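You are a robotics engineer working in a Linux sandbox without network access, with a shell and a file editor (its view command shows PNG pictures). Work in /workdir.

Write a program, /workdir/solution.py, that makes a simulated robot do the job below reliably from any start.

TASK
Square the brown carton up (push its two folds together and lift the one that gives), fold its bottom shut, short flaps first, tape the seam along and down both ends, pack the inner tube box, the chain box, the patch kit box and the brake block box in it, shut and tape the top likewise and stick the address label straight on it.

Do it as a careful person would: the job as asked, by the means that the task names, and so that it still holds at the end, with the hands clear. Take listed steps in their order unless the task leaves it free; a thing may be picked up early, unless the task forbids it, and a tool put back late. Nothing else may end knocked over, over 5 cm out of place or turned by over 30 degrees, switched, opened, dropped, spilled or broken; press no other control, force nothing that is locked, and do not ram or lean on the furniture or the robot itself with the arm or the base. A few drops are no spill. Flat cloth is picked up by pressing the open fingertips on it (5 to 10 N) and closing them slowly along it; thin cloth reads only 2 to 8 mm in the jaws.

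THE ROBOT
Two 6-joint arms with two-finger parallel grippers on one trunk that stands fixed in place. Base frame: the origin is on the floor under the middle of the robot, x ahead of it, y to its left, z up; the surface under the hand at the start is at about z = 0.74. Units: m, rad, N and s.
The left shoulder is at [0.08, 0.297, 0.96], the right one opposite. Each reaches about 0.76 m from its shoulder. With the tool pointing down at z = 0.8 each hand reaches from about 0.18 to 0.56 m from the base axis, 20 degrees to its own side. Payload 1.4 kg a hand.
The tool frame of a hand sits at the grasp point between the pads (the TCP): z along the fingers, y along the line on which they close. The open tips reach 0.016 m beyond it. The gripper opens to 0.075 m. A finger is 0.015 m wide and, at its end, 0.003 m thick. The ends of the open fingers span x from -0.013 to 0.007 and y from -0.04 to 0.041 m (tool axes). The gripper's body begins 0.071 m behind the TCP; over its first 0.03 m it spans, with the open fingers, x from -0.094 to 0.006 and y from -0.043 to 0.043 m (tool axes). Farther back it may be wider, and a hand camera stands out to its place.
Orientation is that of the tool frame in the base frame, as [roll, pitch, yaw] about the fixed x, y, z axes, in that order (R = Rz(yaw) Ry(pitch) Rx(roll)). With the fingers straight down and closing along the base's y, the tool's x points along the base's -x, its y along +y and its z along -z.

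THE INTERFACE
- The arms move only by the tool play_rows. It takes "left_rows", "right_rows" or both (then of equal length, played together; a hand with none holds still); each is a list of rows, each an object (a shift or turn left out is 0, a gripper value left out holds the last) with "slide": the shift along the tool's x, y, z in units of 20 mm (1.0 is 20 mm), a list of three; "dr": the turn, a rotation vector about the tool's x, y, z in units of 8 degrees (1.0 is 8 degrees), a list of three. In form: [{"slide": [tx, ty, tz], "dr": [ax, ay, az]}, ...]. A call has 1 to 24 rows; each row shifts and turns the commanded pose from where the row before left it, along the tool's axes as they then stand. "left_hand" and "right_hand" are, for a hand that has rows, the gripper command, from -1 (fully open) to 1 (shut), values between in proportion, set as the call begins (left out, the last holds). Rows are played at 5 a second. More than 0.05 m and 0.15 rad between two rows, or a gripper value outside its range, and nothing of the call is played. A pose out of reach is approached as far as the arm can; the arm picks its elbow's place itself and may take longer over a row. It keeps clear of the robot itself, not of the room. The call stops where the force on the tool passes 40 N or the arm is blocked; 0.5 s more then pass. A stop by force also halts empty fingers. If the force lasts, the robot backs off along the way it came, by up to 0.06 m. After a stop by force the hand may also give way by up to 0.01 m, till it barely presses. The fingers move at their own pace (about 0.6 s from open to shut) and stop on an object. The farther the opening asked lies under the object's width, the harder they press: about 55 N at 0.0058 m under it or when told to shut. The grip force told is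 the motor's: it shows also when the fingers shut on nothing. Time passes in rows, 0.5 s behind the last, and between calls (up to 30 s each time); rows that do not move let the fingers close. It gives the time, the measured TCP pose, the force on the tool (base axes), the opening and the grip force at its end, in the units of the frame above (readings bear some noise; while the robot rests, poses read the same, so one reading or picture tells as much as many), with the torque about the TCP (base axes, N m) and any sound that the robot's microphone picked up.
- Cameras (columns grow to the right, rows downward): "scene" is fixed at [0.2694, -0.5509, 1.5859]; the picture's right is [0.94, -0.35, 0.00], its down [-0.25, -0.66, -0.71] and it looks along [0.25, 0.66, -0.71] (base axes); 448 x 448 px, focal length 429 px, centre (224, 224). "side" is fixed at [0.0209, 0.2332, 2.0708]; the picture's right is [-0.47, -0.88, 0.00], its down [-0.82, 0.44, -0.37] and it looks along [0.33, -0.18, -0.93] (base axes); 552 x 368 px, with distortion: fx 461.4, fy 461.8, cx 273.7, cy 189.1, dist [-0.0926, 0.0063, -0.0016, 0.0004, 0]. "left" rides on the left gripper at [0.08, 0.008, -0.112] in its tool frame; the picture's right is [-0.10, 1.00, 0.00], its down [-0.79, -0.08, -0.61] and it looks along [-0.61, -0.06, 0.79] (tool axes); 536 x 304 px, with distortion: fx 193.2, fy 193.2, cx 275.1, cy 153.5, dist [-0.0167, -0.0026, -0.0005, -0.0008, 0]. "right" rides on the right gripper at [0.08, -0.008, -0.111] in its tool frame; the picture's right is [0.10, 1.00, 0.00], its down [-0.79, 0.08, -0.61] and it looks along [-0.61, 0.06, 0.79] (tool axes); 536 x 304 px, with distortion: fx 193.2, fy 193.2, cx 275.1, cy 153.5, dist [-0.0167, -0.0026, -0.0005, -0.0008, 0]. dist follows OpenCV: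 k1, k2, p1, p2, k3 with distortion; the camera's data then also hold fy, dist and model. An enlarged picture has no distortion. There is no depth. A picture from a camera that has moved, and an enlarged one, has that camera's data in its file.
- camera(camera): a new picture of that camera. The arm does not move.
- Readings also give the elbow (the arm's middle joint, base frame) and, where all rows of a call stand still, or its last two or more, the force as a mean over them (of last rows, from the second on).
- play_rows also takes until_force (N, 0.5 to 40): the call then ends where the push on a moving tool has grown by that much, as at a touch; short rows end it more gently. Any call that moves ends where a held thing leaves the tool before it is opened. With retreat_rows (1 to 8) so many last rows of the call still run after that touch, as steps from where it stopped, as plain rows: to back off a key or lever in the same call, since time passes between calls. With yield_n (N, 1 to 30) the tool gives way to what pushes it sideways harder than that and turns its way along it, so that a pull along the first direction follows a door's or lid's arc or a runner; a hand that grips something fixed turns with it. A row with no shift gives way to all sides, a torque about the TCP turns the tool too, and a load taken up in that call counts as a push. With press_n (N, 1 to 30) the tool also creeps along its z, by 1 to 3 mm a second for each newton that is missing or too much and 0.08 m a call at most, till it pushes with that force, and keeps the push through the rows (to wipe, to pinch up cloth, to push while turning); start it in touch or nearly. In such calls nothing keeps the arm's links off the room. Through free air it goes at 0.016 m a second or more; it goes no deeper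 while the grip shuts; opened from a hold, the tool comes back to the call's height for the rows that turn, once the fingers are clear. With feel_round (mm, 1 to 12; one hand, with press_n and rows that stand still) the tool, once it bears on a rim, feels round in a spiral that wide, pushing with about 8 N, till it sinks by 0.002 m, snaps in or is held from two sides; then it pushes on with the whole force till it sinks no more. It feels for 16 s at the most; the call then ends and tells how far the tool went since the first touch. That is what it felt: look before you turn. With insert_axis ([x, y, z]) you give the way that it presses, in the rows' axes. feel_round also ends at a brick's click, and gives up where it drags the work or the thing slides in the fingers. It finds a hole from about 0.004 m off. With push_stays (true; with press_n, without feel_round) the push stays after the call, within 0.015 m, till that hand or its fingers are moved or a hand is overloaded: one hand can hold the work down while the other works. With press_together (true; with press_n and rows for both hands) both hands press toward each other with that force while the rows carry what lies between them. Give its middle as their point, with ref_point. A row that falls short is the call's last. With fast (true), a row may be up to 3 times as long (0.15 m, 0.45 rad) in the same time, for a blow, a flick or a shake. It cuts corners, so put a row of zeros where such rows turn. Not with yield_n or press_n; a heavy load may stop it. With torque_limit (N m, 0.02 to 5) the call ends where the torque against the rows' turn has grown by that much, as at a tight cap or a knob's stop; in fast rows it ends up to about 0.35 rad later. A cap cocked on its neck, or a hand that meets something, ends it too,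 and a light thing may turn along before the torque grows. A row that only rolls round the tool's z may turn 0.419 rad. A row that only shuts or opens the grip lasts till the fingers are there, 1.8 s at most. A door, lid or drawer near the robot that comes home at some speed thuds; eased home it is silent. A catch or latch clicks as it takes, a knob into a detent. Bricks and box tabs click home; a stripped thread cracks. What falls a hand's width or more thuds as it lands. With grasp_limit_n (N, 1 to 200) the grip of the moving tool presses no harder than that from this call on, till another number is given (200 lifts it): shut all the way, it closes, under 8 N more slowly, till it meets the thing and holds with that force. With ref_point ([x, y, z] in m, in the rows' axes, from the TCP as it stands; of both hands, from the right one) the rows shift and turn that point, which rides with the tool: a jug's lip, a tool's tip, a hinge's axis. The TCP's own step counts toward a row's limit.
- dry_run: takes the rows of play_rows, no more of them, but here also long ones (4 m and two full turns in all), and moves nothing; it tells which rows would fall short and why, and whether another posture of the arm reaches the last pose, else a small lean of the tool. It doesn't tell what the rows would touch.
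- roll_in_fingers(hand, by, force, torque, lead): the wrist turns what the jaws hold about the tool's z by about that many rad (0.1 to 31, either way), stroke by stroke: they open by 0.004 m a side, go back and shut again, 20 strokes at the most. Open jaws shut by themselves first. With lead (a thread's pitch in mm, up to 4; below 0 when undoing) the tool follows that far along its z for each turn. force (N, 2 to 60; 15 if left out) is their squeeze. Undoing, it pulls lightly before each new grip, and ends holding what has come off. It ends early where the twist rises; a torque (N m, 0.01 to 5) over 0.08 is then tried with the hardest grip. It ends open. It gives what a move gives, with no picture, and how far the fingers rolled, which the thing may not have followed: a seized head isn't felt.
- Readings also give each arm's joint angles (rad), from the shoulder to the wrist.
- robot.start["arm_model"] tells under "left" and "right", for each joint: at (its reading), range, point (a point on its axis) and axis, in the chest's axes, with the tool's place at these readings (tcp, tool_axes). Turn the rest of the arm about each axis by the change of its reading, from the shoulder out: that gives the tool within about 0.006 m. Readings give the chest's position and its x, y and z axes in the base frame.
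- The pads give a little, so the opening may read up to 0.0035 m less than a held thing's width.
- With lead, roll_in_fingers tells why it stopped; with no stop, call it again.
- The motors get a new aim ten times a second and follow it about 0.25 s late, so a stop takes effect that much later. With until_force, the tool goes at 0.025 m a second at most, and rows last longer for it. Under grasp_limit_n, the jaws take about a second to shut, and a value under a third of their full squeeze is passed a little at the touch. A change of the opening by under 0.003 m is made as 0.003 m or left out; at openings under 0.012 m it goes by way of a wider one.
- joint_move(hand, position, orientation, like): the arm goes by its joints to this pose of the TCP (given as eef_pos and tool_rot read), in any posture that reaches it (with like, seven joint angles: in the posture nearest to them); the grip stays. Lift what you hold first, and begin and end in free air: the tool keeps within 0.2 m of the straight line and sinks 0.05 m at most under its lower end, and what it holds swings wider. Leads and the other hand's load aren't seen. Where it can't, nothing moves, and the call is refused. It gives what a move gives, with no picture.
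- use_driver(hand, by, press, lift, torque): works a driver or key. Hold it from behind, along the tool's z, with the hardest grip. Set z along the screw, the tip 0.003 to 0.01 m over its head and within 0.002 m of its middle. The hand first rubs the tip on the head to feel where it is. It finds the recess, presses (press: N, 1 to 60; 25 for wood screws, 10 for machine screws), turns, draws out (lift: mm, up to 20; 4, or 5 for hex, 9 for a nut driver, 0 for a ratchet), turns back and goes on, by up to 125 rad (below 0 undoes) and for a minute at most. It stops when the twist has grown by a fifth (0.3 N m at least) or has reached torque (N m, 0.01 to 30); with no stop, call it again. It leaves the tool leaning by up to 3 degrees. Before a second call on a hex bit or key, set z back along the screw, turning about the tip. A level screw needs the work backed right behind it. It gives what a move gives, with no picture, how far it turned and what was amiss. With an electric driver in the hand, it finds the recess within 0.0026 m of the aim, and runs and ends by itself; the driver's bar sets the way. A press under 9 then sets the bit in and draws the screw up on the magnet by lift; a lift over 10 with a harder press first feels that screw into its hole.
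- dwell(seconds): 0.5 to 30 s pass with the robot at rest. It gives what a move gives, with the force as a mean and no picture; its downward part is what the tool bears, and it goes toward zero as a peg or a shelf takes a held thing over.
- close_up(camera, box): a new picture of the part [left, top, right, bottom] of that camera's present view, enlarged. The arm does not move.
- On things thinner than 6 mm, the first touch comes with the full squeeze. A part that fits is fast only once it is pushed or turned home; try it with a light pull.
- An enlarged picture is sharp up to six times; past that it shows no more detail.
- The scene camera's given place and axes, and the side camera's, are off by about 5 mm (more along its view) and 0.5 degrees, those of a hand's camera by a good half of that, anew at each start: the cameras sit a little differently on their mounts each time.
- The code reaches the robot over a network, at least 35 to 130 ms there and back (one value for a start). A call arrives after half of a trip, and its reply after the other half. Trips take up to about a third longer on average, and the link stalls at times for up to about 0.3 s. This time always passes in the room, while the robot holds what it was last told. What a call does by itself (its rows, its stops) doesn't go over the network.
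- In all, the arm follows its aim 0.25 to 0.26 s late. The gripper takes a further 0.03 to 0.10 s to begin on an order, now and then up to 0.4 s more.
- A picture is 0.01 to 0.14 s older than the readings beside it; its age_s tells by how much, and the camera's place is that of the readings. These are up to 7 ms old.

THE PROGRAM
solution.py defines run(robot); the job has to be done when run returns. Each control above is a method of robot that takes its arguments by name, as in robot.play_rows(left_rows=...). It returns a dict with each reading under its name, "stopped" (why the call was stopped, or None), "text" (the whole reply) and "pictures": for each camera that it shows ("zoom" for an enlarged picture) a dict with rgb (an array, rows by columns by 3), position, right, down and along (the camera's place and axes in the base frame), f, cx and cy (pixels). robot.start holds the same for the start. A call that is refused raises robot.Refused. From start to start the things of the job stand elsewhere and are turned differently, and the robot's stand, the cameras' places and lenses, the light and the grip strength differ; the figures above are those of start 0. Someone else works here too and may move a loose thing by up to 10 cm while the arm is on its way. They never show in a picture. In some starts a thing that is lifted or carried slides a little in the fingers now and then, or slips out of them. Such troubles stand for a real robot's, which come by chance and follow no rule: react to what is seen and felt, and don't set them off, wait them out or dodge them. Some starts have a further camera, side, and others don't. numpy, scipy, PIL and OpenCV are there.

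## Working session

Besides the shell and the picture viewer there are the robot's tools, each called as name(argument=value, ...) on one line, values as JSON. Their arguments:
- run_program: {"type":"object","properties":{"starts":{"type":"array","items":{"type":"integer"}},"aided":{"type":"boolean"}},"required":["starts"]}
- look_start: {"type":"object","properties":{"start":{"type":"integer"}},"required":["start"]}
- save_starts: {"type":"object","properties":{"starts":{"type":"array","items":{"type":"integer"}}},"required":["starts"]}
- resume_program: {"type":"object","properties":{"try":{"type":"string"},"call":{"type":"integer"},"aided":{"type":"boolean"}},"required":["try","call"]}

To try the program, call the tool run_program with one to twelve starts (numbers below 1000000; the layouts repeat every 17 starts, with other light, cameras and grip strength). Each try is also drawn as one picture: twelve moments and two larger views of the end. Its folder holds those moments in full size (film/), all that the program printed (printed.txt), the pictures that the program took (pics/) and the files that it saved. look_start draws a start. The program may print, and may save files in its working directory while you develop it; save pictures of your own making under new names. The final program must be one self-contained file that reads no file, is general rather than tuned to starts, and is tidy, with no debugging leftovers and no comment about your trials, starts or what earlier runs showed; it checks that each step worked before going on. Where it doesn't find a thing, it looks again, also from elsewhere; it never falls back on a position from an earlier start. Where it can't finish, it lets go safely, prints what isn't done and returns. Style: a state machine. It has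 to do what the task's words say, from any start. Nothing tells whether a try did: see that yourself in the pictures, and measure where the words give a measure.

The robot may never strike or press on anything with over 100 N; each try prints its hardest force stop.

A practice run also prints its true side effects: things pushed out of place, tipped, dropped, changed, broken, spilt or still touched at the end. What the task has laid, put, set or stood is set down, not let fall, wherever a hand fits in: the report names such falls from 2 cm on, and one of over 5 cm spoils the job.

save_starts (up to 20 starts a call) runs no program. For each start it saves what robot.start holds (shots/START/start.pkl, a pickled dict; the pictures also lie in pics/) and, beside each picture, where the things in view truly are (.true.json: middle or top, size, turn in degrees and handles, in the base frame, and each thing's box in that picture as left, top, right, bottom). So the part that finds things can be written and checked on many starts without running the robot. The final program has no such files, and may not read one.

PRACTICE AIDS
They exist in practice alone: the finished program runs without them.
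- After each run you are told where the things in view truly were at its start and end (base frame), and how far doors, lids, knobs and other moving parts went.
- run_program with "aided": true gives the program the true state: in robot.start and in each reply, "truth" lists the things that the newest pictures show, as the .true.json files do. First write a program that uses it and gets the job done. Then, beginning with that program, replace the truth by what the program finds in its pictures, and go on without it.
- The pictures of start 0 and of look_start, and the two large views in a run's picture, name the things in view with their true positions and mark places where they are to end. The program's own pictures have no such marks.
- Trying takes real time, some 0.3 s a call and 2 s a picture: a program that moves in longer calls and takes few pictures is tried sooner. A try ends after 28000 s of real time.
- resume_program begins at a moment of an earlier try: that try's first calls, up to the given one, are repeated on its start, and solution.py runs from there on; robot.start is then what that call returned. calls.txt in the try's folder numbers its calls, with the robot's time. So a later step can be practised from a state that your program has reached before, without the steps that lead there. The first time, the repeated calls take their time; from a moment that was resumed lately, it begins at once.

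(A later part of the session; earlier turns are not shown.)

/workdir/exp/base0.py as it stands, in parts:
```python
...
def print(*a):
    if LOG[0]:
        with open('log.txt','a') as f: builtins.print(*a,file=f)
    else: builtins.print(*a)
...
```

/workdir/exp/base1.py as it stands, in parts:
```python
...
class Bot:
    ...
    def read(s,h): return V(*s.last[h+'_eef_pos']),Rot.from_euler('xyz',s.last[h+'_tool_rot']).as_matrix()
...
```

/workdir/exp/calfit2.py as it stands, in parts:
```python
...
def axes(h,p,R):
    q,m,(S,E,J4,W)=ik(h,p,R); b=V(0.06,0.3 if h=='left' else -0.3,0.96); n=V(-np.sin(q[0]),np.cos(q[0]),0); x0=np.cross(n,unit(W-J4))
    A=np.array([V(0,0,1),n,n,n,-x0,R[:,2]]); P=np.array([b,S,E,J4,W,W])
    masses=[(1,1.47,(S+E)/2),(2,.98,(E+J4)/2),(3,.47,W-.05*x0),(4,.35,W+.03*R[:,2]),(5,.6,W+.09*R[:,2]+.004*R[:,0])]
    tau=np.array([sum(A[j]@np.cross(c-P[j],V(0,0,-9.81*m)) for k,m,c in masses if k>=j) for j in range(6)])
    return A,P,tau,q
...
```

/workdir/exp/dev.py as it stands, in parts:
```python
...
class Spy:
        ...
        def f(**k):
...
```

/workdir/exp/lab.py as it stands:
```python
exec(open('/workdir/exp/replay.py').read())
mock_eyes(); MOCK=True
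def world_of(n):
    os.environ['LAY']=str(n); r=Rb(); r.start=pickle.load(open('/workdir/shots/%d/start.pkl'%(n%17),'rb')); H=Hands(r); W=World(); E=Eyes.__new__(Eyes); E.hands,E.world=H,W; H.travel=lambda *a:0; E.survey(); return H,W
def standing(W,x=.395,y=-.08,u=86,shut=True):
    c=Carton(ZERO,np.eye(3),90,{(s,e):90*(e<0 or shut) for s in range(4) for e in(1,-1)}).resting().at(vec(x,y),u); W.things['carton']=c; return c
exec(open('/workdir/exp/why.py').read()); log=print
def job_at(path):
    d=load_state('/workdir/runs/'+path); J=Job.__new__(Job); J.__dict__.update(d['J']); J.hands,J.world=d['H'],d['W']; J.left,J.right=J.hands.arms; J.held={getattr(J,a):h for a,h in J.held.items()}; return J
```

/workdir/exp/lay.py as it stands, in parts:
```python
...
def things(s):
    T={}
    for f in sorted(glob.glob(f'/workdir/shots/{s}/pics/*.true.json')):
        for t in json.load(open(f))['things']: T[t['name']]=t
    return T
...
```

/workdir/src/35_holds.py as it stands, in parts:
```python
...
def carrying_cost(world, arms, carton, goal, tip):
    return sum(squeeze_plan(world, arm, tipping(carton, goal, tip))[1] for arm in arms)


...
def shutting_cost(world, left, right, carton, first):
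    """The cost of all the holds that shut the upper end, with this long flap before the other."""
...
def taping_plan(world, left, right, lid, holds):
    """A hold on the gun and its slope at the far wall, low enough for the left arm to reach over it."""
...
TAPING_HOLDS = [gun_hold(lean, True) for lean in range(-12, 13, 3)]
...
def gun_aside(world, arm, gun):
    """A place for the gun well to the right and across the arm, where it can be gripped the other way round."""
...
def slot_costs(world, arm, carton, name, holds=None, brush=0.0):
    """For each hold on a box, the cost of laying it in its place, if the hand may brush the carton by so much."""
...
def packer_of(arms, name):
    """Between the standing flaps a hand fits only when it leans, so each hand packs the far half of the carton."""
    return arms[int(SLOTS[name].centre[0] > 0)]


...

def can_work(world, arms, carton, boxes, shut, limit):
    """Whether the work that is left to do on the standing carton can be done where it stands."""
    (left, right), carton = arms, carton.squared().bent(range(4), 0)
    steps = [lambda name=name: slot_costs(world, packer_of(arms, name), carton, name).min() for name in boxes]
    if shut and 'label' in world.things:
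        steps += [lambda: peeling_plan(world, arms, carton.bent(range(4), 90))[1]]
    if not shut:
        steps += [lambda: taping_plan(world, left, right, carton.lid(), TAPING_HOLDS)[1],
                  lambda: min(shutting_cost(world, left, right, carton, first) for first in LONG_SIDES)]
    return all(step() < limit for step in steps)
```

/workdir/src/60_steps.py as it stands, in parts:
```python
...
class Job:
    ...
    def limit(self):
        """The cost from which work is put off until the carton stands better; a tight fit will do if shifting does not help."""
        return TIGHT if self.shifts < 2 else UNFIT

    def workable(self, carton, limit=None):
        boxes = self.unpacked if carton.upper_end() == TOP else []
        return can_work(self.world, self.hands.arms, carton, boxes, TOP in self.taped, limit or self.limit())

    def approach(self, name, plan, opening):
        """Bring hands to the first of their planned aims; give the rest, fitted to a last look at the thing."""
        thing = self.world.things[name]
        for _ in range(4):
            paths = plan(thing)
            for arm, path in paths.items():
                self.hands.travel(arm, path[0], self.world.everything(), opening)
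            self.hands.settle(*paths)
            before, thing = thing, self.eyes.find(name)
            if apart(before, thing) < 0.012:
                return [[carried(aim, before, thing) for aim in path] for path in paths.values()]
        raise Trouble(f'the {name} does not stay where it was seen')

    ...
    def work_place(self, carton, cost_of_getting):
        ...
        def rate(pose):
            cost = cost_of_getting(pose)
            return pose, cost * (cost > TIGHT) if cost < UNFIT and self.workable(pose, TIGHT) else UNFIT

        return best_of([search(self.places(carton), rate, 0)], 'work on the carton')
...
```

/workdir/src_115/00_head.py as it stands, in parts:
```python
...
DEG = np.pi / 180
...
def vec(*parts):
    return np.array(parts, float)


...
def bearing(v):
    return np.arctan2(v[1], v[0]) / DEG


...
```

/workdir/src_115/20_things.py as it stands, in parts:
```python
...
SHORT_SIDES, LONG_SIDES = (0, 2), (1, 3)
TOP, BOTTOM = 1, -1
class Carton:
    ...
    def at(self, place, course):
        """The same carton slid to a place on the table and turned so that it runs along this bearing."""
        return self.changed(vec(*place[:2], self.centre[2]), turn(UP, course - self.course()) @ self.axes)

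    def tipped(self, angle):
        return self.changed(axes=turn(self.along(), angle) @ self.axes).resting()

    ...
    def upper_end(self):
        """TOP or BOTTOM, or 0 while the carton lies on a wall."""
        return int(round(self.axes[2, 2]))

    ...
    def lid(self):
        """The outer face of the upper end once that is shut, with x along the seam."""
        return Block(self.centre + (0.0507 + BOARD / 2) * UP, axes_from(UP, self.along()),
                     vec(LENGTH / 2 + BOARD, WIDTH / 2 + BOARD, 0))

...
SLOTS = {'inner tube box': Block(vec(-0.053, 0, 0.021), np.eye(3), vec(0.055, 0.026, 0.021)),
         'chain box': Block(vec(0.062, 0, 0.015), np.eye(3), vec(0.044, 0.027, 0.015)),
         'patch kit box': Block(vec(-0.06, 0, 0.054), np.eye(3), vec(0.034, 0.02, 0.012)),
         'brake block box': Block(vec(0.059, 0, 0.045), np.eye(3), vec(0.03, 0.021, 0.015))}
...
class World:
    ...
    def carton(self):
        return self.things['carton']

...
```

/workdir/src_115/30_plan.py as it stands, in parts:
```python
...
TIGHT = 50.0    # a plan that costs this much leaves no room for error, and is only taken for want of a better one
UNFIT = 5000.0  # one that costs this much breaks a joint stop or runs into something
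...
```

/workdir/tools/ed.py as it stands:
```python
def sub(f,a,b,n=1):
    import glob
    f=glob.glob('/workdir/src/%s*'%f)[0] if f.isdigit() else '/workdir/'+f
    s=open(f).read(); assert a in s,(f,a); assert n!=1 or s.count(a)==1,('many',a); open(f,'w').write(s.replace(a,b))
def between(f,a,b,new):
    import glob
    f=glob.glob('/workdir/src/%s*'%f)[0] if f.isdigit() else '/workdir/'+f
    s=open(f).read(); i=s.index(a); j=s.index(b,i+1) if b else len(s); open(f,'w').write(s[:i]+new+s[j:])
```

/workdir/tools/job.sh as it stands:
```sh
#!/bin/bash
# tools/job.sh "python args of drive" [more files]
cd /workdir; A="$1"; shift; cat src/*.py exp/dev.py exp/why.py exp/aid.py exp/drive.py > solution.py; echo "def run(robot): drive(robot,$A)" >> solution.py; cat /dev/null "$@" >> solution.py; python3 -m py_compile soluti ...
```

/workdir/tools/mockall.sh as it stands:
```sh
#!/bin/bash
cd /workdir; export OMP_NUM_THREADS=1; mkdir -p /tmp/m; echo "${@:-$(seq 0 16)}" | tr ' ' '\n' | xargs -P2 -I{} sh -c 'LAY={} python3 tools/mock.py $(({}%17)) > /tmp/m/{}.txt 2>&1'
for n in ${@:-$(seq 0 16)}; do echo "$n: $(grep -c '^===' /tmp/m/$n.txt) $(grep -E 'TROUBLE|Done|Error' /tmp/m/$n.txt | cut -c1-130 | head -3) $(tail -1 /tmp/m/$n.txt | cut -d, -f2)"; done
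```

View /workdir/view/a.png

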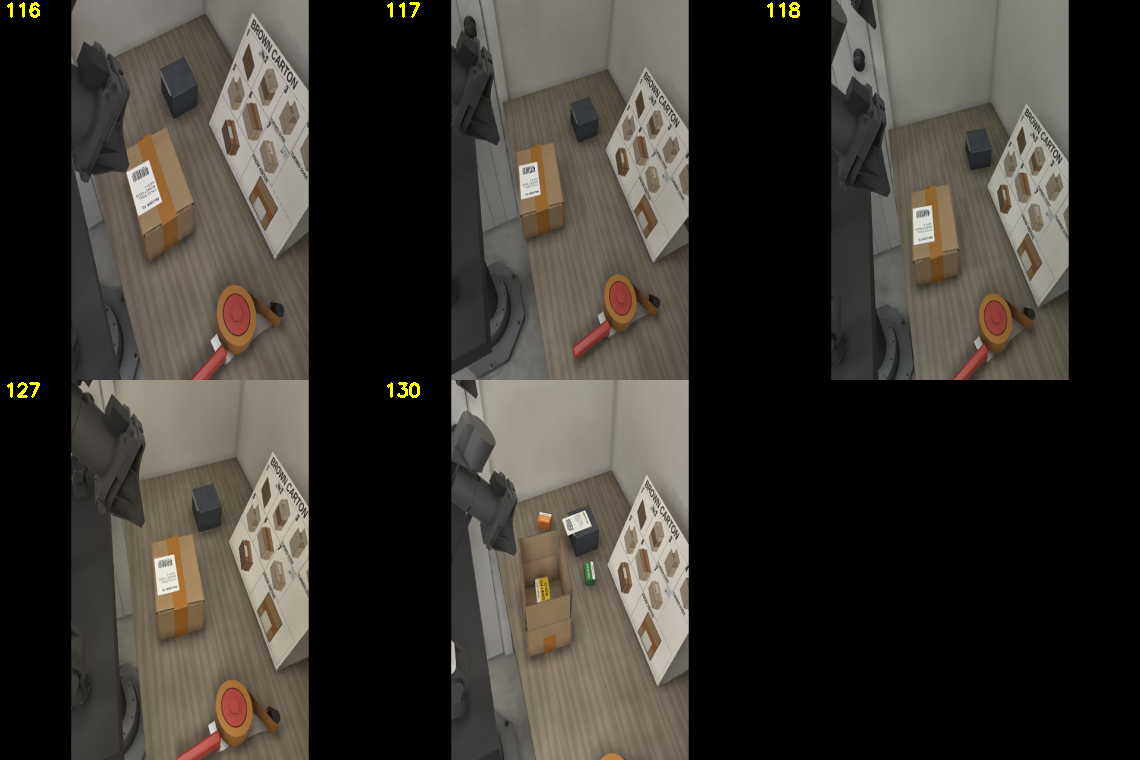

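```bash
cd /workdir; tail -8 /tmp/m/14.txt | cut -c1-220; cat tools/mock.py; cat exp/aid.py | grep -n "def mock_eyes" -A45 | cut -c1-260
```

```text
=== #187 lay_on_side t=0 cpu=129 0.390 -0.090 0.870 u86 z-1.00 th90 B0=90 B1=90 B2=90 B3=90
=== #197 stand_up t=0 cpu=134 0.390 -0.090 0.824 u90 z-0.00 th90 B0=90 B1=90 B2=90 B3=90
PRINT stand_up: no posture serves to work on the carton
TROUBLE no posture serves to work on the carton #197 ['stand_up:2367', 'work_place:2348', 'best_of:615']
brace_plan left 7584 of 2: 1:arm sph44/50 -22mm; 1:arm* sph47/50 -23mm
squeeze_plan left 12018 of 16: 0:joints[-37  44 153 -89   2   0]; 0:[0.7  0.   0.64] sph37/50 -14mm; 0:[0.02 0.   0.82] sph42/50 -7mm; 0:[0.32 0.16 0.76] sph38/50 -27mm; 1:[0.7  0.   0.64] sph37/50 -1
=== end #197
mock ok: 197 calls 1348 rows ~408 s, cpu 206.3
"runs solution.py against an ideal robot without physics: tools/mock.py state.pkl|start"
import sys,os,pickle,time; sys.path.insert(0,'/workdir')
import solution as S
from solution import *
import __main__
arg=sys.argv[1]
if arg.isdigit(): st=pickle.load(open('/workdir/shots/%s/start.pkl'%arg,'rb'))
else:
    d=load_state(os.path.abspath(arg)); st=d['last'] if 'last' in d else d['H'].reply
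os.chdir('/tmp'); open('log.txt','w')
RG=np.random.default_rng(int(os.environ.get('LAY',0)))
class R:
    class Refused(Exception): pass
    def __init__(s):
        s.start=s.last=dict(st); s.rows=0; s.calls=0
        s.pose={h:(np.array(st[h+'_eef_pos']),Rotation.from_euler('xyz',st[h+'_tool_rot']).as_matrix()) for h in('left','right')}
        if not arg.isdigit():
            if 'sent' in d: s.pose=dict(d['sent'])
            else: s.pose={a.name:a.chain(a.sent)[:2] for a in d['H'].arms}
    def play_rows(s,**k):
        r=dict(s.last); r['stopped']=None; r['text']=''; s.calls+=1; s.rows+=max(len(k.get(h+'_rows',[])) for h in s.pose)
        cut=None
        for h in s.pose:
            for w in k.get(h+'_rows',[]):
                if norm(vec(*w['slide']))*.02>.05 or norm(vec(*w['dr']))*8*DEG>.15: raise s.Refused('row too long')
        if RG.random()<float(os.environ.get('FAULT',0)) and s.calls>8: cut=RG.integers(0,max(len(k.get(h+'_rows',[])) for h in s.pose)+1); r['stopped']='injected'
        for h in s.pose:
            p,A=s.pose[h]
            for w in k.get(h+'_rows',[])[:cut]:
                assert norm(vec(*w['slide']))*.02<=.05 and norm(vec(*w['dr']))*8*DEG<=.15,w
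                p=p+A@vec(*w['slide'])*.02; A=A@rotation(vec(*w['dr'])*8*DEG)
            s.pose[h]=p,A; r[h+'_eef_pos']=p; r[h+'_tool_rot']=Rotation.from_matrix(A).as_euler('xyz')
            if h+'_hand' in k: r[h+'_gripper_width']=(1-k[h+'_hand'])/2*.075
        s.last=r; return r
    def dwell(s,**k): return s.last
    camera=joint_move=dwell
    def close_up(s,**k): return {**s.last,"pictures":{"zoom":st["pictures"]["scene"]}}
for n in('look','zoom','save'): setattr(Dev,n,lambda *a,**k:None)
S.TRIES*=1+9*('FAULT' in os.environ); S.log=print; S.MOCK=True
r=R(); t=time.time(); run(r); print('mock ok: %d calls %d rows ~%.0f s, cpu %.1f'%(r.calls,r.rows,r.rows*.2+r.calls*.7,time.time()-t))
5:def mock_eyes():
6-    def survey(s):
7-        H,W=s.hands,s.world; n=int(os.environ.get('LAY',14)); L=json.load(open('/workdir/exp/layouts.json'))[str(n%17)]; rg=s.rg=np.random.default_rng(n); T=W.things
8-        for a in H.arms:
9-            a.offset=rg.normal(0,1,6)*vec(.8,.5,.6,3,1.6,3)*DEG; q=a.joints(vec(.4,.2*a.side,.85),DOWN); a.shift=ZERO; a.shift=a.chain(q).position-a.chain(q+a.offset).position; H.restart(a)
10-        x,y,u=L['carton']; c=Carton(ZERO,turn(UP,u+90)@np.array([[0,0,1.],[1,0,0],[0,1,0]]),2).resting(); s.surveyed=T['carton']=c.changed(c.centre+vec(x,y,TABLE)-flat_frame(c).centre)
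11-        T['gun']=Block(vec(*L['gun'][:2],.769),turn(UP,L['gun'][2]),GUN_HALF)
12-        for n,b in zip(SLOTS,L['boxes']): T[n]=Block(vec(*b[:2],TABLE+SLOTS[n].half[2]),turn(UP,b[2]),SLOTS[n].half)
13-        T['label']=Block(vec(*L['label'][:2],.815),turn(UP,L['label'][2]+90),LABEL_HALF); T['feeder']=moved(Block(vec(0.026, 0, -0.039),LEVEL,FEEDER_HALF),ORIGIN,T['label'])
14-        W.table_edge=L['edge']; a,b,m=L['sign']; A=turn(UP,-np.arcsin((a-b)/.42)/DEG)@turn(LEFT,35)
15-        T['sign']=Block(vec((a+b)/2,m,TABLE)+.16*A[:,2],A,SIGN_HALF); W.walls=[Block(vec(.4,y+.61,1),LEVEL,vec(1,.1,1),.03),Block(vec(.4,y-.79,1),LEVEL,vec(1,.1,1))]
16-        for a in H.arms: H.travel(a,a.raised(),W.everything())
17-    def find(s,name,*e):
18-        s.world.things[name]=t=e[0] if e else s.world.things[name]; who=sys._getframe(1).f_code.co_name
19-        if who=='approach' and s.rg.random()<float(os.environ.get('PUSH',0)) and name not in('label','gun') and sys._getframe(2).f_code.co_name not in('pinch','tape'):
20-            for _ in range(50):
21-                u=nudged(t,np.r_[heading(s.rg.uniform(0,360))*s.rg.uniform(.04,.1),0,0,s.rg.uniform(-30,30)])
22-                if s.world.has_room_for(u) if name=='carton' else u.centre[0]>s.world.table_edge+.05 and clearance(corners_of(u),0,s.world.all_but(name))>.01:
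23-                    s.world.things[name]=t=u; log('   pushed',name,u.centre,round(bearing(u.axes[:,0])),sys._getframe(2).f_code.co_name); break
24-        return t
25-    Eyes.survey=survey; Eyes.find=find; Eyes.find_held=lambda s,arm,name,hold,thing:hold; Eyes.shoot=Eyes.close_up=lambda *a:None; Eyes.glance=lambda *a:[]
26-    Eyes.sight=lambda s,name,g,*a:Sighting(g[0],1*(name!='label'),0); Eyes.tape_shows=lambda *a:np.ones(len(TAPE_SPOTS),bool); Hands.listen=lambda s:'rip'
27-    def width(H,a):
28-        f=sys._getframe(1)
29-        while f and f.f_code.co_name not in('take_gun','pinch','take_box','let_go','hold_seam'): f=f.f_back
30-        n=f and f.f_code.co_name
31-        return {'take_gun':.022,'pinch':.0026,'hold_seam':.0026*(a.opening==0 and a.aim.point[2]<1.08)}.get(n) or (2*f.f_locals['half'][1] if n=='take_box' else .04 if len(a.cargo) else a.opening)
32-    Hands.width=width
33-def true_thing(T,name,old):
34-    t=_true_thing(T,name,old); return t and nudged(t,np.r_[COMMON,0,0,0]) if name!='carton' else t and t.changed(t.centre+COMMON)
35-COMMON=np.zeros(3)
36-def _true_thing(T,name,old):
37-    if name=='carton': return true_carton(T,old) if any('brown carton' in k for k in T) else None
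38-    t=T.get(TRUE_NAME.get(name,name))
39-    return t and old._replace(centre=vec(*t['centre']),axes=turn(UP,t['yaw']+90*(name=='label')))
40-def errors(name,a,b):
41-    "text and size of the error of a against the true b"
42-    per={'gun':360,'feeder':90}.get(name,180); d=(a.centre-b.centre)*1e3; u=wrap(bearing(a.axes[:,0])-bearing(b.axes[:,0]),per); txt='%+.0f %+.0f %+.0f yaw%+.1f'%(*d,u); size=norm(d)+abs(u)*1.5
43-    if name=='carton':
44-        f=[(k,a.flaps[k]-b.flaps[k]) for k in a.flaps]; txt+=' th%+.0f '%(a.corner-b.corner)+' '.join('%s%d%+.0f'%('TB'[k[1]<0],k[0],e) for k,e in f if abs(e)>2.5)
45-        size=max(size,2*abs(a.corner-b.corner),*[abs(e)*(.3 if b.flaps[k]>80 and k[0] in SHORT_SIDES else 1) for k,e in f])
46-    return txt,size
47-def gstr(g): return ''.join('.' if v==0 else '-' if v<TAPE_GAIN else str(min(9,int(v*10))) for v in g)
48-def watch_eyes():
49-    pinit,sight,held=Picture.__init__,Eyes.sight,Eyes.find_held
50-    def _pinit(s,camera,data,hands):
```

```bash
cd /workdir; export OMP_NUM_THREADS=1; cat > /tmp/t.py <<'EOF'
exec(open('/workdir/exp/lab.py').read())
choose=_choose; way_cost=_way_cost
H,W=world_of(int(sys.argv[1])); arms=H.arms; L,R=arms
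W.things['gun']=gun_aside(W,R,W.things['gun'])
print({k:(v.centre.round(2)[:2],round(bearing(v.axes[:,0]))) for k,v in W.things.items()},W.table_edge,(L.offset/DEG).round(1),(R.offset/DEG).round(1))
up=standing(W,.39,-.09,86,False)
ch=lambda v:'.' if v<25 else '+' if v<TIGHT else 'o' if v<UNFIT else '#'
for u in (82,86,90):
    print('u',u,' y=-.15 .. -.05')
    for x in (.35,.37,.39,.41,.43,.45):
        o=[]
        for y in (-.15,-.13,-.11,-.09,-.07,-.05):
            cc=up.at(vec(x,y),u)
            s=''.join(ch(carrying_cost(W,arms,cc.tipped(-t),cc,t)) for t in (90,-90))
            o.append(s+'|'+ch(taping_plan(W,L,R,cc.lid(),TAPING_HOLDS)[1])+ch(min(shutting_cost(W,L,R,cc,f) for f in LONG_SIDES))+ch(max(slot_costs(W,packer_of(arms,n),cc,n).min() for n in SLOTS)))
        print('  ',x,'  '.join(o))
EOF
(python3 /tmp/t.py 14 > /tmp/a.txt &  python3 /tmp/t.py 31 > /tmp/b.txt; wait); head -1 /tmp/a.txt /tmp/b.txt; paste /tmp/a.txt /tmp/b.txt | tail -n +2; grep === /tmp/m/14.txt | cut -c1-90
```

```text
==> /tmp/a.txt <==
{'carton': (array([ 0.4 , -0.12]), 90), 'gun': (array([ 0.38, -0.54]), 32), 'inner tube box': (array([0.32, 0.16]), 2), 'chain box': (array([0.3 , 0.25]), 59), 'patch kit box': (array([0.45, 0.15]), -93), 'brake block box': (array([0.42, 0.26]), -76), 'label': (array([0.57, 0.19]), 0), 'feeder': (array([0.6 , 0.19]), 0), 'sign': (array([ 0.76, -0.16]), 0)} 0.236 [ 0.6 -0.5 -0.9 -8.8 -0.6  3.7] [ 0.   0.3  0.6 -2.6  4.2 -2.6]

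==> /tmp/b.txt <==
{'carton': (array([ 0.4 , -0.12]), 90), 'gun': (array([ 0.41, -0.58]), 20), 'inner tube box': (array([0.32, 0.16]), 2), 'chain box': (array([0.3 , 0.25]), 59), 'patch kit box': (array([0.45, 0.15]), -93), 'brake block box': (array([0.42, 0.26]), -76), 'label': (array([0.57, 0.19]), 0), 'feeder': (array([0.6 , 0.19]), 0), 'sign': (array([ 0.76, -0.16]), 0)} 0.236 [-0.3  0.1  0.4 -2.9  1.2  0.8] [ 0.6  0.1  0.7 -2.8  2.8  3.6]
u 82  y=-.15 .. -.05	u 82  y=-.15 .. -.05
   0.35 ##|#.#  ##|o..  ##|o..  ##|#..  ##|#..  ##|#..	   0.35 ##|o..  ##|o..  ##|o..  ##|o..  ##|o..  ##|#..
   0.37 o#|#.#  o#|#.#  ##|o..  ##|#..  ##|#..  ##|#..	   0.37 o.|o..  o.|o..  o#|o..  o#|...  o#|o..  o#|#..
   0.39 ##|#.#  .#|#.#  ##|#.#  ##|#.#  ##|#..  ##|#..	   0.39 .#|#.#  .#|o..  ##|o..  ##|#..  ##|#..  ##|#..
   0.41 ##|#.#  ##|#.#  ##|#.#  ##|#.#  ##|#.#  ##|#..	   0.41 .#|#.#  .#|#.#  ##|#..  ##|#..  ##|#..  ##|#..
   0.43 ##|#.#  ##|#.#  ##|#.#  ##|#.#  ##|#.#  ##|#o#	   0.43 ##|#.#  .#|#.#  ##|#.#  ##|#.o  ##|#..  ##|#..
   0.45 ##|#o#  ##|#.#  ##|#.#  ##|#.#  ##|#o#  ##|###	   0.45 ##|#.#  ##|#.#  ##|#.#  ##|#.#  ##|#.#  ##|#..
u 86  y=-.15 .. -.05	u 86  y=-.15 .. -.05
   0.35 #o|#.#  #o|#..  #.|#..  #.|o..  #.|#..  #.|#..	   0.35 #o|#..  #.|o..  #.|...  #.|...  #.|o..  #.|#..
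   0.37 .#|o.#  .#|#.#  .o|o..  .#|o..  .#|#..  .#|#..	   0.37 ..|o..  ..|o..  .o|...  .o|...  .o|o..  .o|o..
   0.39 .#|#.#  .#|o.#  ##|o.#  ##|o..  ##|#..  ##|#..	   0.39 ..|o.#  ..|...  o#|...  o#|o..  o#|o..  o#|#..
   0.41 ##|#.#  .#|o.#  ##|o.#  ##|o.#  ##|#.o  ##|#..	   0.41 .#|#.#  .#|o.#  ##|...  ##|o..  ##|#..  ##|#..
   0.43 ##|#o#  ##|#.#  ##|o.#  ##|o.#  ##|#.#  ##|#.#	   0.43 .#|#.#  .#|o.#  ##|o.#  ##|#..  ##|#..  ##|#..
   0.45 ##|#o#  ##|#o#  ##|#.#  ##|#.#  ##|#.#  ##|#.#	   0.45 ##|#.#  .#|#.#  ##|o.#  ##|o.#  ##|o.o  ##|#..
u 90  y=-.15 .. -.05	u 90  y=-.15 .. -.05
   0.35 o.|#.o  o.|#..  ..|#..  ..|#..  ..|#..  ..|#..	   0.35 ..|#..  ..|#..  ..|o..  ..|o..  ..|#..  ..|#..
   0.37 ..|#.#  ..|#.o  ..|o..  ..|o..  ..|#..  ..|#..	   0.37 ..|#..  ..|o..  ..|...  ..|...  ..|...  ..|o..
   0.39 .#|#.#  ..|#.#  .o|o.o  .#|o..  .#|o..  o#|#..	   0.39 ..|#.o  ..|o..  ..|...  .#|...  .#|...  .#|...
   0.41 .#|#o#  .#|o.#  o#|..#  ##|..#  ##|o..  ##|#..	   0.41 .#|o.#  .o|..o  .o|...  o#|...  ##|...  ##|...
   0.43 .#|#o#  .#|#.#  o#|o.#  ##|..#  ##|o.#  ##|#.o	   0.43 .#|#.#  .#|..#  o#|..o  ##|...  ##|...  ##|...
   0.45 ##|###  ##|#o#  ##|#.#  ##|o.#  ##|o.#  ##|#.#	   0.45 .#|#o#  .#|o.#  .#|..#  ##|..#  ##|...  ##|o..
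=== #0 survey t=0 cpu=0 
=== #2 lay_gun_ready t=0 cpu=0 0.400 -0.120 0.746 u90 z0.00 th2 
=== #26 open_up t=0 cpu=2 0.400 -0.120 0.746 u90 z0.00 th2 
=== #54 square_up t=0 cpu=102 0.400 -0.159 0.780 u90 z0.00 th27 
=== #66 stand_up t=0 cpu=106 0.400 -0.124 0.823 u90 z0.00 th82 
=== #77 fold_short_flaps t=0 cpu=115 0.390 -0.090 0.870 u90 z-1.00 th82 
=== #92 fold_long_flaps t=0 cpu=120 0.390 -0.090 0.870 u86 z-1.00 th90 B0=95 B2=95
=== #114 hold_seam t=0 cpu=121 0.390 -0.090 0.870 u86 z-1.00 th90 B0=88 B1=65 B2=88 B3=30
=== #127 tape t=0 cpu=121 0.390 -0.090 0.870 u86 z-1.00 th90 B0=90 B1=90 B2=90 B3=90
=== #152 tape_far_end t=0 cpu=127 0.390 -0.090 0.870 u86 z-1.00 th90 B0=90 B1=90 B2=90 B3=
=== #185 check_tape t=0 cpu=129 0.390 -0.090 0.870 u86 z-1.00 th90 B0=90 B1=90 B2=90 B3=90
=== #187 lay_on_side t=0 cpu=129 0.390 -0.090 0.870 u86 z-1.00 th90 B0=90 B1=90 B2=90 B3=9
=== #197 stand_up t=0 cpu=134 0.390 -0.090 0.824 u90 z-0.00 th90 B0=90 B1=90 B2=90 B3=90
=== end #197
```

```bash
cd /workdir; export OMP_NUM_THREADS=1; cat > /tmp/t.py <<'EOF'
exec(open('/workdir/exp/lab.py').read())
choose=_choose; way_cost=_way_cost
ch=lambda v:'.' if v<25 else '+' if v<TIGHT else 'o' if v<UNFIT else '#'
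seen=set()
for run in sorted(glob.glob('runs/*'))[::-1]:
    st=run.split('start')[-1]; F=sorted(glob.glob(run+'/state*.pkl'),key=lambda f:int(f.split('state')[-1][:-4]) if f.split('state')[-1][:-4].isdigit() else 0)
    if st in seen or len(F)<4: continue
    try: J=job_at(F[2][5:])
    except Exception: continue
    seen.add(st)
    if int(st)%2!=int(sys.argv[1]): continue
    W=J.world; L,R=J.hands.arms; up=standing(W)
    print(st,(L.offset/DEG).round(1),(R.offset/DEG).round(1),' '.join(''.join(ch(taping_plan(W,L,R,up.at(vec(x,y),u).lid(),TAPING_HOLDS)[1]) for u in(83,86,89,92)) for x,y in((.4,-.08),(.39,-.09),(.38,-.1))))
EOF
(python3 /tmp/t.py 0 > /tmp/a.txt &  python3 /tmp/t.py 1 > /tmp/b.txt; wait); cat /tmp/a.txt /tmp/b.txt
```

```text
130 [-0.7 -0.7  0.3 -2.1  1.1 -1. ] [ 0.2  0.3 -0.3 -1.6 -0.9 -0.5] o... .... ....
118 [-0.9 -0.5  0.2 -0.   1.  -1.4] [ 0.1  0.1 -0.5 -0.7 -1.4  2.5] o... .... ....
116 [-0.2  0.5  0.2  2.6 -1.3 -1.7] [-0.4  0.4 -0.3 -1.5  1.9 -0.6] o... .... ....
114 [ 0.2  0.5  0.  -4.5  0.3 -0.4] [ 0.8  1.  -1.  -0.7 -1.8  1.9] o... o... ....
112 [ 1.   0.5 -0.1  3.5 -2.8 -3.2] [ 0.4  0.4  0.4  2.   0.9 -1. ] .... .... ....
110 [ 0.6  0.2  0.   0.9 -1.   0.8] [ 1.5  0.3 -0.5  0.9 -2.   2.9] .... .... ....
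108 [-0.5  0.1  0.3  0.6 -1.8  0.5] [ 0.   0.2 -1.   1.4 -1.1 -2.1] .... .... ....
106 [ 0.7  0.3 -0.2  3.3 -2.  -3.5] [ 0.8  0.6 -0.5 -0.   0.6  0.1] .... .... ...o
104 [ 0.2  0.1 -0.1  2.2 -2.2  3.8] [ 0.1  0.2 -0.1  3.2  1.9  3.9] .... ...o ...o
100 [-0.7  0.9 -0.3 -0.4  0.4 -5.9] [ 0.1  0.4 -1.3  4.4 -1.6 -0.7] .... .... ....
102 [ 0.5  0.3 -0.6 -1.8 -3.1  2.5] [ 0.1  0.4 -0.6 -3.8 -0.2 -4.1] o... .... ....
127 [-0.4  0.2  0.6  0.3 -0.9  0.9] [ 0.4  0.3 -0.5  0.8 -2.   2.9] .... .... ....
117 [-0.5  0.6 -0.  -0.5  0.3 -5.9] [ 0.6  0.7 -1.1  3.9 -1.4 -0.5] .... .... ....
115 [-0.1 -0.4 -0.1 -0.5  1.2 -3.8] [ 0.1  0.5 -0.  -1.8  1.7 -1.7] #o.. o... ....
113 [-0.9 -0.2 -0.2 -2.   1.1 -0.9] [ 0.2  0.5 -0.4 -1.9 -1.1 -0. ] o... .... ....
111 [-0.3 -0.1 -0.3  3.7 -0.9 -1.8] [-0.1  0.7 -0.5 -0.9  0.9  1.3] o... .... ....
109 [-0.5 -0.5 -0.1 -0.1  0.2 -0.3] [ 0.1  0.4  0.2 -3.  -0.3  1.1] o... o... ....
107 [ 0.4  0.4 -0.3 -2.2 -0.   1. ] [ 1.   0.6 -0.6 -2.5 -0.6 -1.6] #... .... ....
105 [-0.1  0.4 -0.4  1.7 -0.7 -4.4] [-0.9  0.6 -1.2  7.   0.8  1.7] .... ..oo ..o#
103 [-0.1 -0.1  0.6 -0.7 -1.4 -0.5] [-0.7 -0.1 -0.   2.3  1.6  1. ] o... ...o ...o
101 [-0.6 -0.3  0.1  0.   1.  -0.9] [ 0.4 -0.1 -0.5 -0.5 -1.5  2.5] o... .... ....
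3 [ 0.2  0.5 -0.7  2.  -0.6 -4.6] [-0.4  0.  -0.2  6.   1.   2. ] o... o..o ...#
```

```bash
cd /workdir/tools; python3 - <<'EOF'
from ed import *
sub('35','''def can_work(world, arms, carton, boxes, shut, limit):
    """Whether the work that is left to do on the standing carton can be done where it stands."""''','''def strain(steps):
    """What those of some steps cost together that are a tight fit or worse; each step is a function that gives its cost."""
    total = 0
    for step in steps:
        cost = total < UNFIT and step()
        total += cost * (cost >= TIGHT)
    return total


def work_left(world, arms, carton, boxes, shut):
    """The steps that are left to do on the standing carton, where it stands."""''')
sub('35',"    return all(step() < limit for step in steps)","    return steps")
between('60','    def workable(self','    def approach(','''    def work_on(self, carton):
        return work_left(self.world, self.hands.arms, carton, self.unpacked * (carton.upper_end() == TOP), TOP in self.taped)

    def workable(self, carton, limit=None):
        return strain(self.work_on(carton)) < (limit or self.limit())

''')
sub('60',"""            cost = cost_of_getting(pose)
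            return pose, cost * (cost > TIGHT) if cost < UNFIT and self.workable(pose, TIGHT) else UNFIT
""","""            return pose, strain([lambda: cost_of_getting(pose)] + self.work_on(pose))
""")
EOF
cd /workdir; grep -n "can_work" src/*.py exp/{dev,drive,aid,lab,why}.py; tools/job.sh "None,troubles=0"; tools/mockall.sh 14 31; grep === /tmp/m/14.txt | cut -c1-70 | tail -24
```

```text
14: 34 PRINT Done.  cpu 407.6
31: 32 PRINT Done.  cpu 80.6
=== #185 check_tape t=0 cpu=105 0.390 -0.090 0.870 u86 z-1.00 th90 B0=
=== #187 lay_on_side t=0 cpu=105 0.390 -0.090 0.870 u86 z-1.00 th90 B0
=== #197 stand_up t=0 cpu=109 0.390 -0.090 0.824 u90 z-0.00 th90 B0=90
=== #208 stand_up t=0 cpu=189 0.390 -0.090 0.792 u90 z1.00 th90 B0=90 
=== #216 stand_up t=0 cpu=274 0.390 -0.090 0.792 u90 z1.00 th90 B0=90 
=== #224 pack t=0 cpu=369 0.390 -0.090 0.792 u90 z1.00 th90 B0=90 B1=9
=== #249 pack t=0 cpu=370 0.390 -0.090 0.792 u90 z1.00 th90 B0=90 B1=9
=== #281 pack t=0 cpu=371 0.390 -0.090 0.792 u90 z1.00 th90 B0=90 B1=9
=== #313 pack t=0 cpu=372 0.390 -0.090 0.792 u90 z1.00 th90 B0=90 B1=9
=== #338 pack t=0 cpu=376 0.390 -0.090 0.792 u90 z1.00 th90 B0=90 B1=9
=== #366 pack t=0 cpu=377 0.390 -0.090 0.792 u90 z1.00 th90 B0=90 B1=9
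=== #391 pack t=0 cpu=380 0.390 -0.090 0.792 u90 z1.00 th90 B0=90 B1=9
=== #425 fold_short_flaps t=0 cpu=387 0.390 -0.090 0.792 u90 z1.00 th9
=== #443 fold_long_flaps t=0 cpu=394 0.390 -0.090 0.792 u90 z1.00 th90
=== #465 hold_seam t=0 cpu=395 0.390 -0.090 0.792 u90 z1.00 th90 T0=88
=== #478 tape t=0 cpu=396 0.390 -0.090 0.792 u90 z1.00 th90 T0=90 B0=9
=== #503 tape_far_end t=0 cpu=403 0.390 -0.090 0.792 u90 z1.00 th90 T0
=== #535 check_tape t=0 cpu=405 0.390 -0.090 0.792 u90 z1.00 th90 T0=9
=== #537 return_gun t=0 cpu=405 0.390 -0.090 0.792 u90 z1.00 th90 T0=9
=== #561 take_label t=0 cpu=406 0.390 -0.090 0.792 u90 z1.00 th90 T0=9
=== #576 lay_label t=0 cpu=406 0.390 -0.090 0.792 u90 z1.00 th90 T0=90
=== #596 press_label t=0 cpu=407 0.390 -0.090 0.792 u90 z1.00 th90 T0=
=== #612 finish t=0 cpu=407 0.390 -0.090 0.792 u90 z1.00 th90 T0=90 B0
=== end #613
```

```bash
cd /workdir; cp -r src src_117; tools/job.sh "None,troubles=10"
```

```text
(no output)
```

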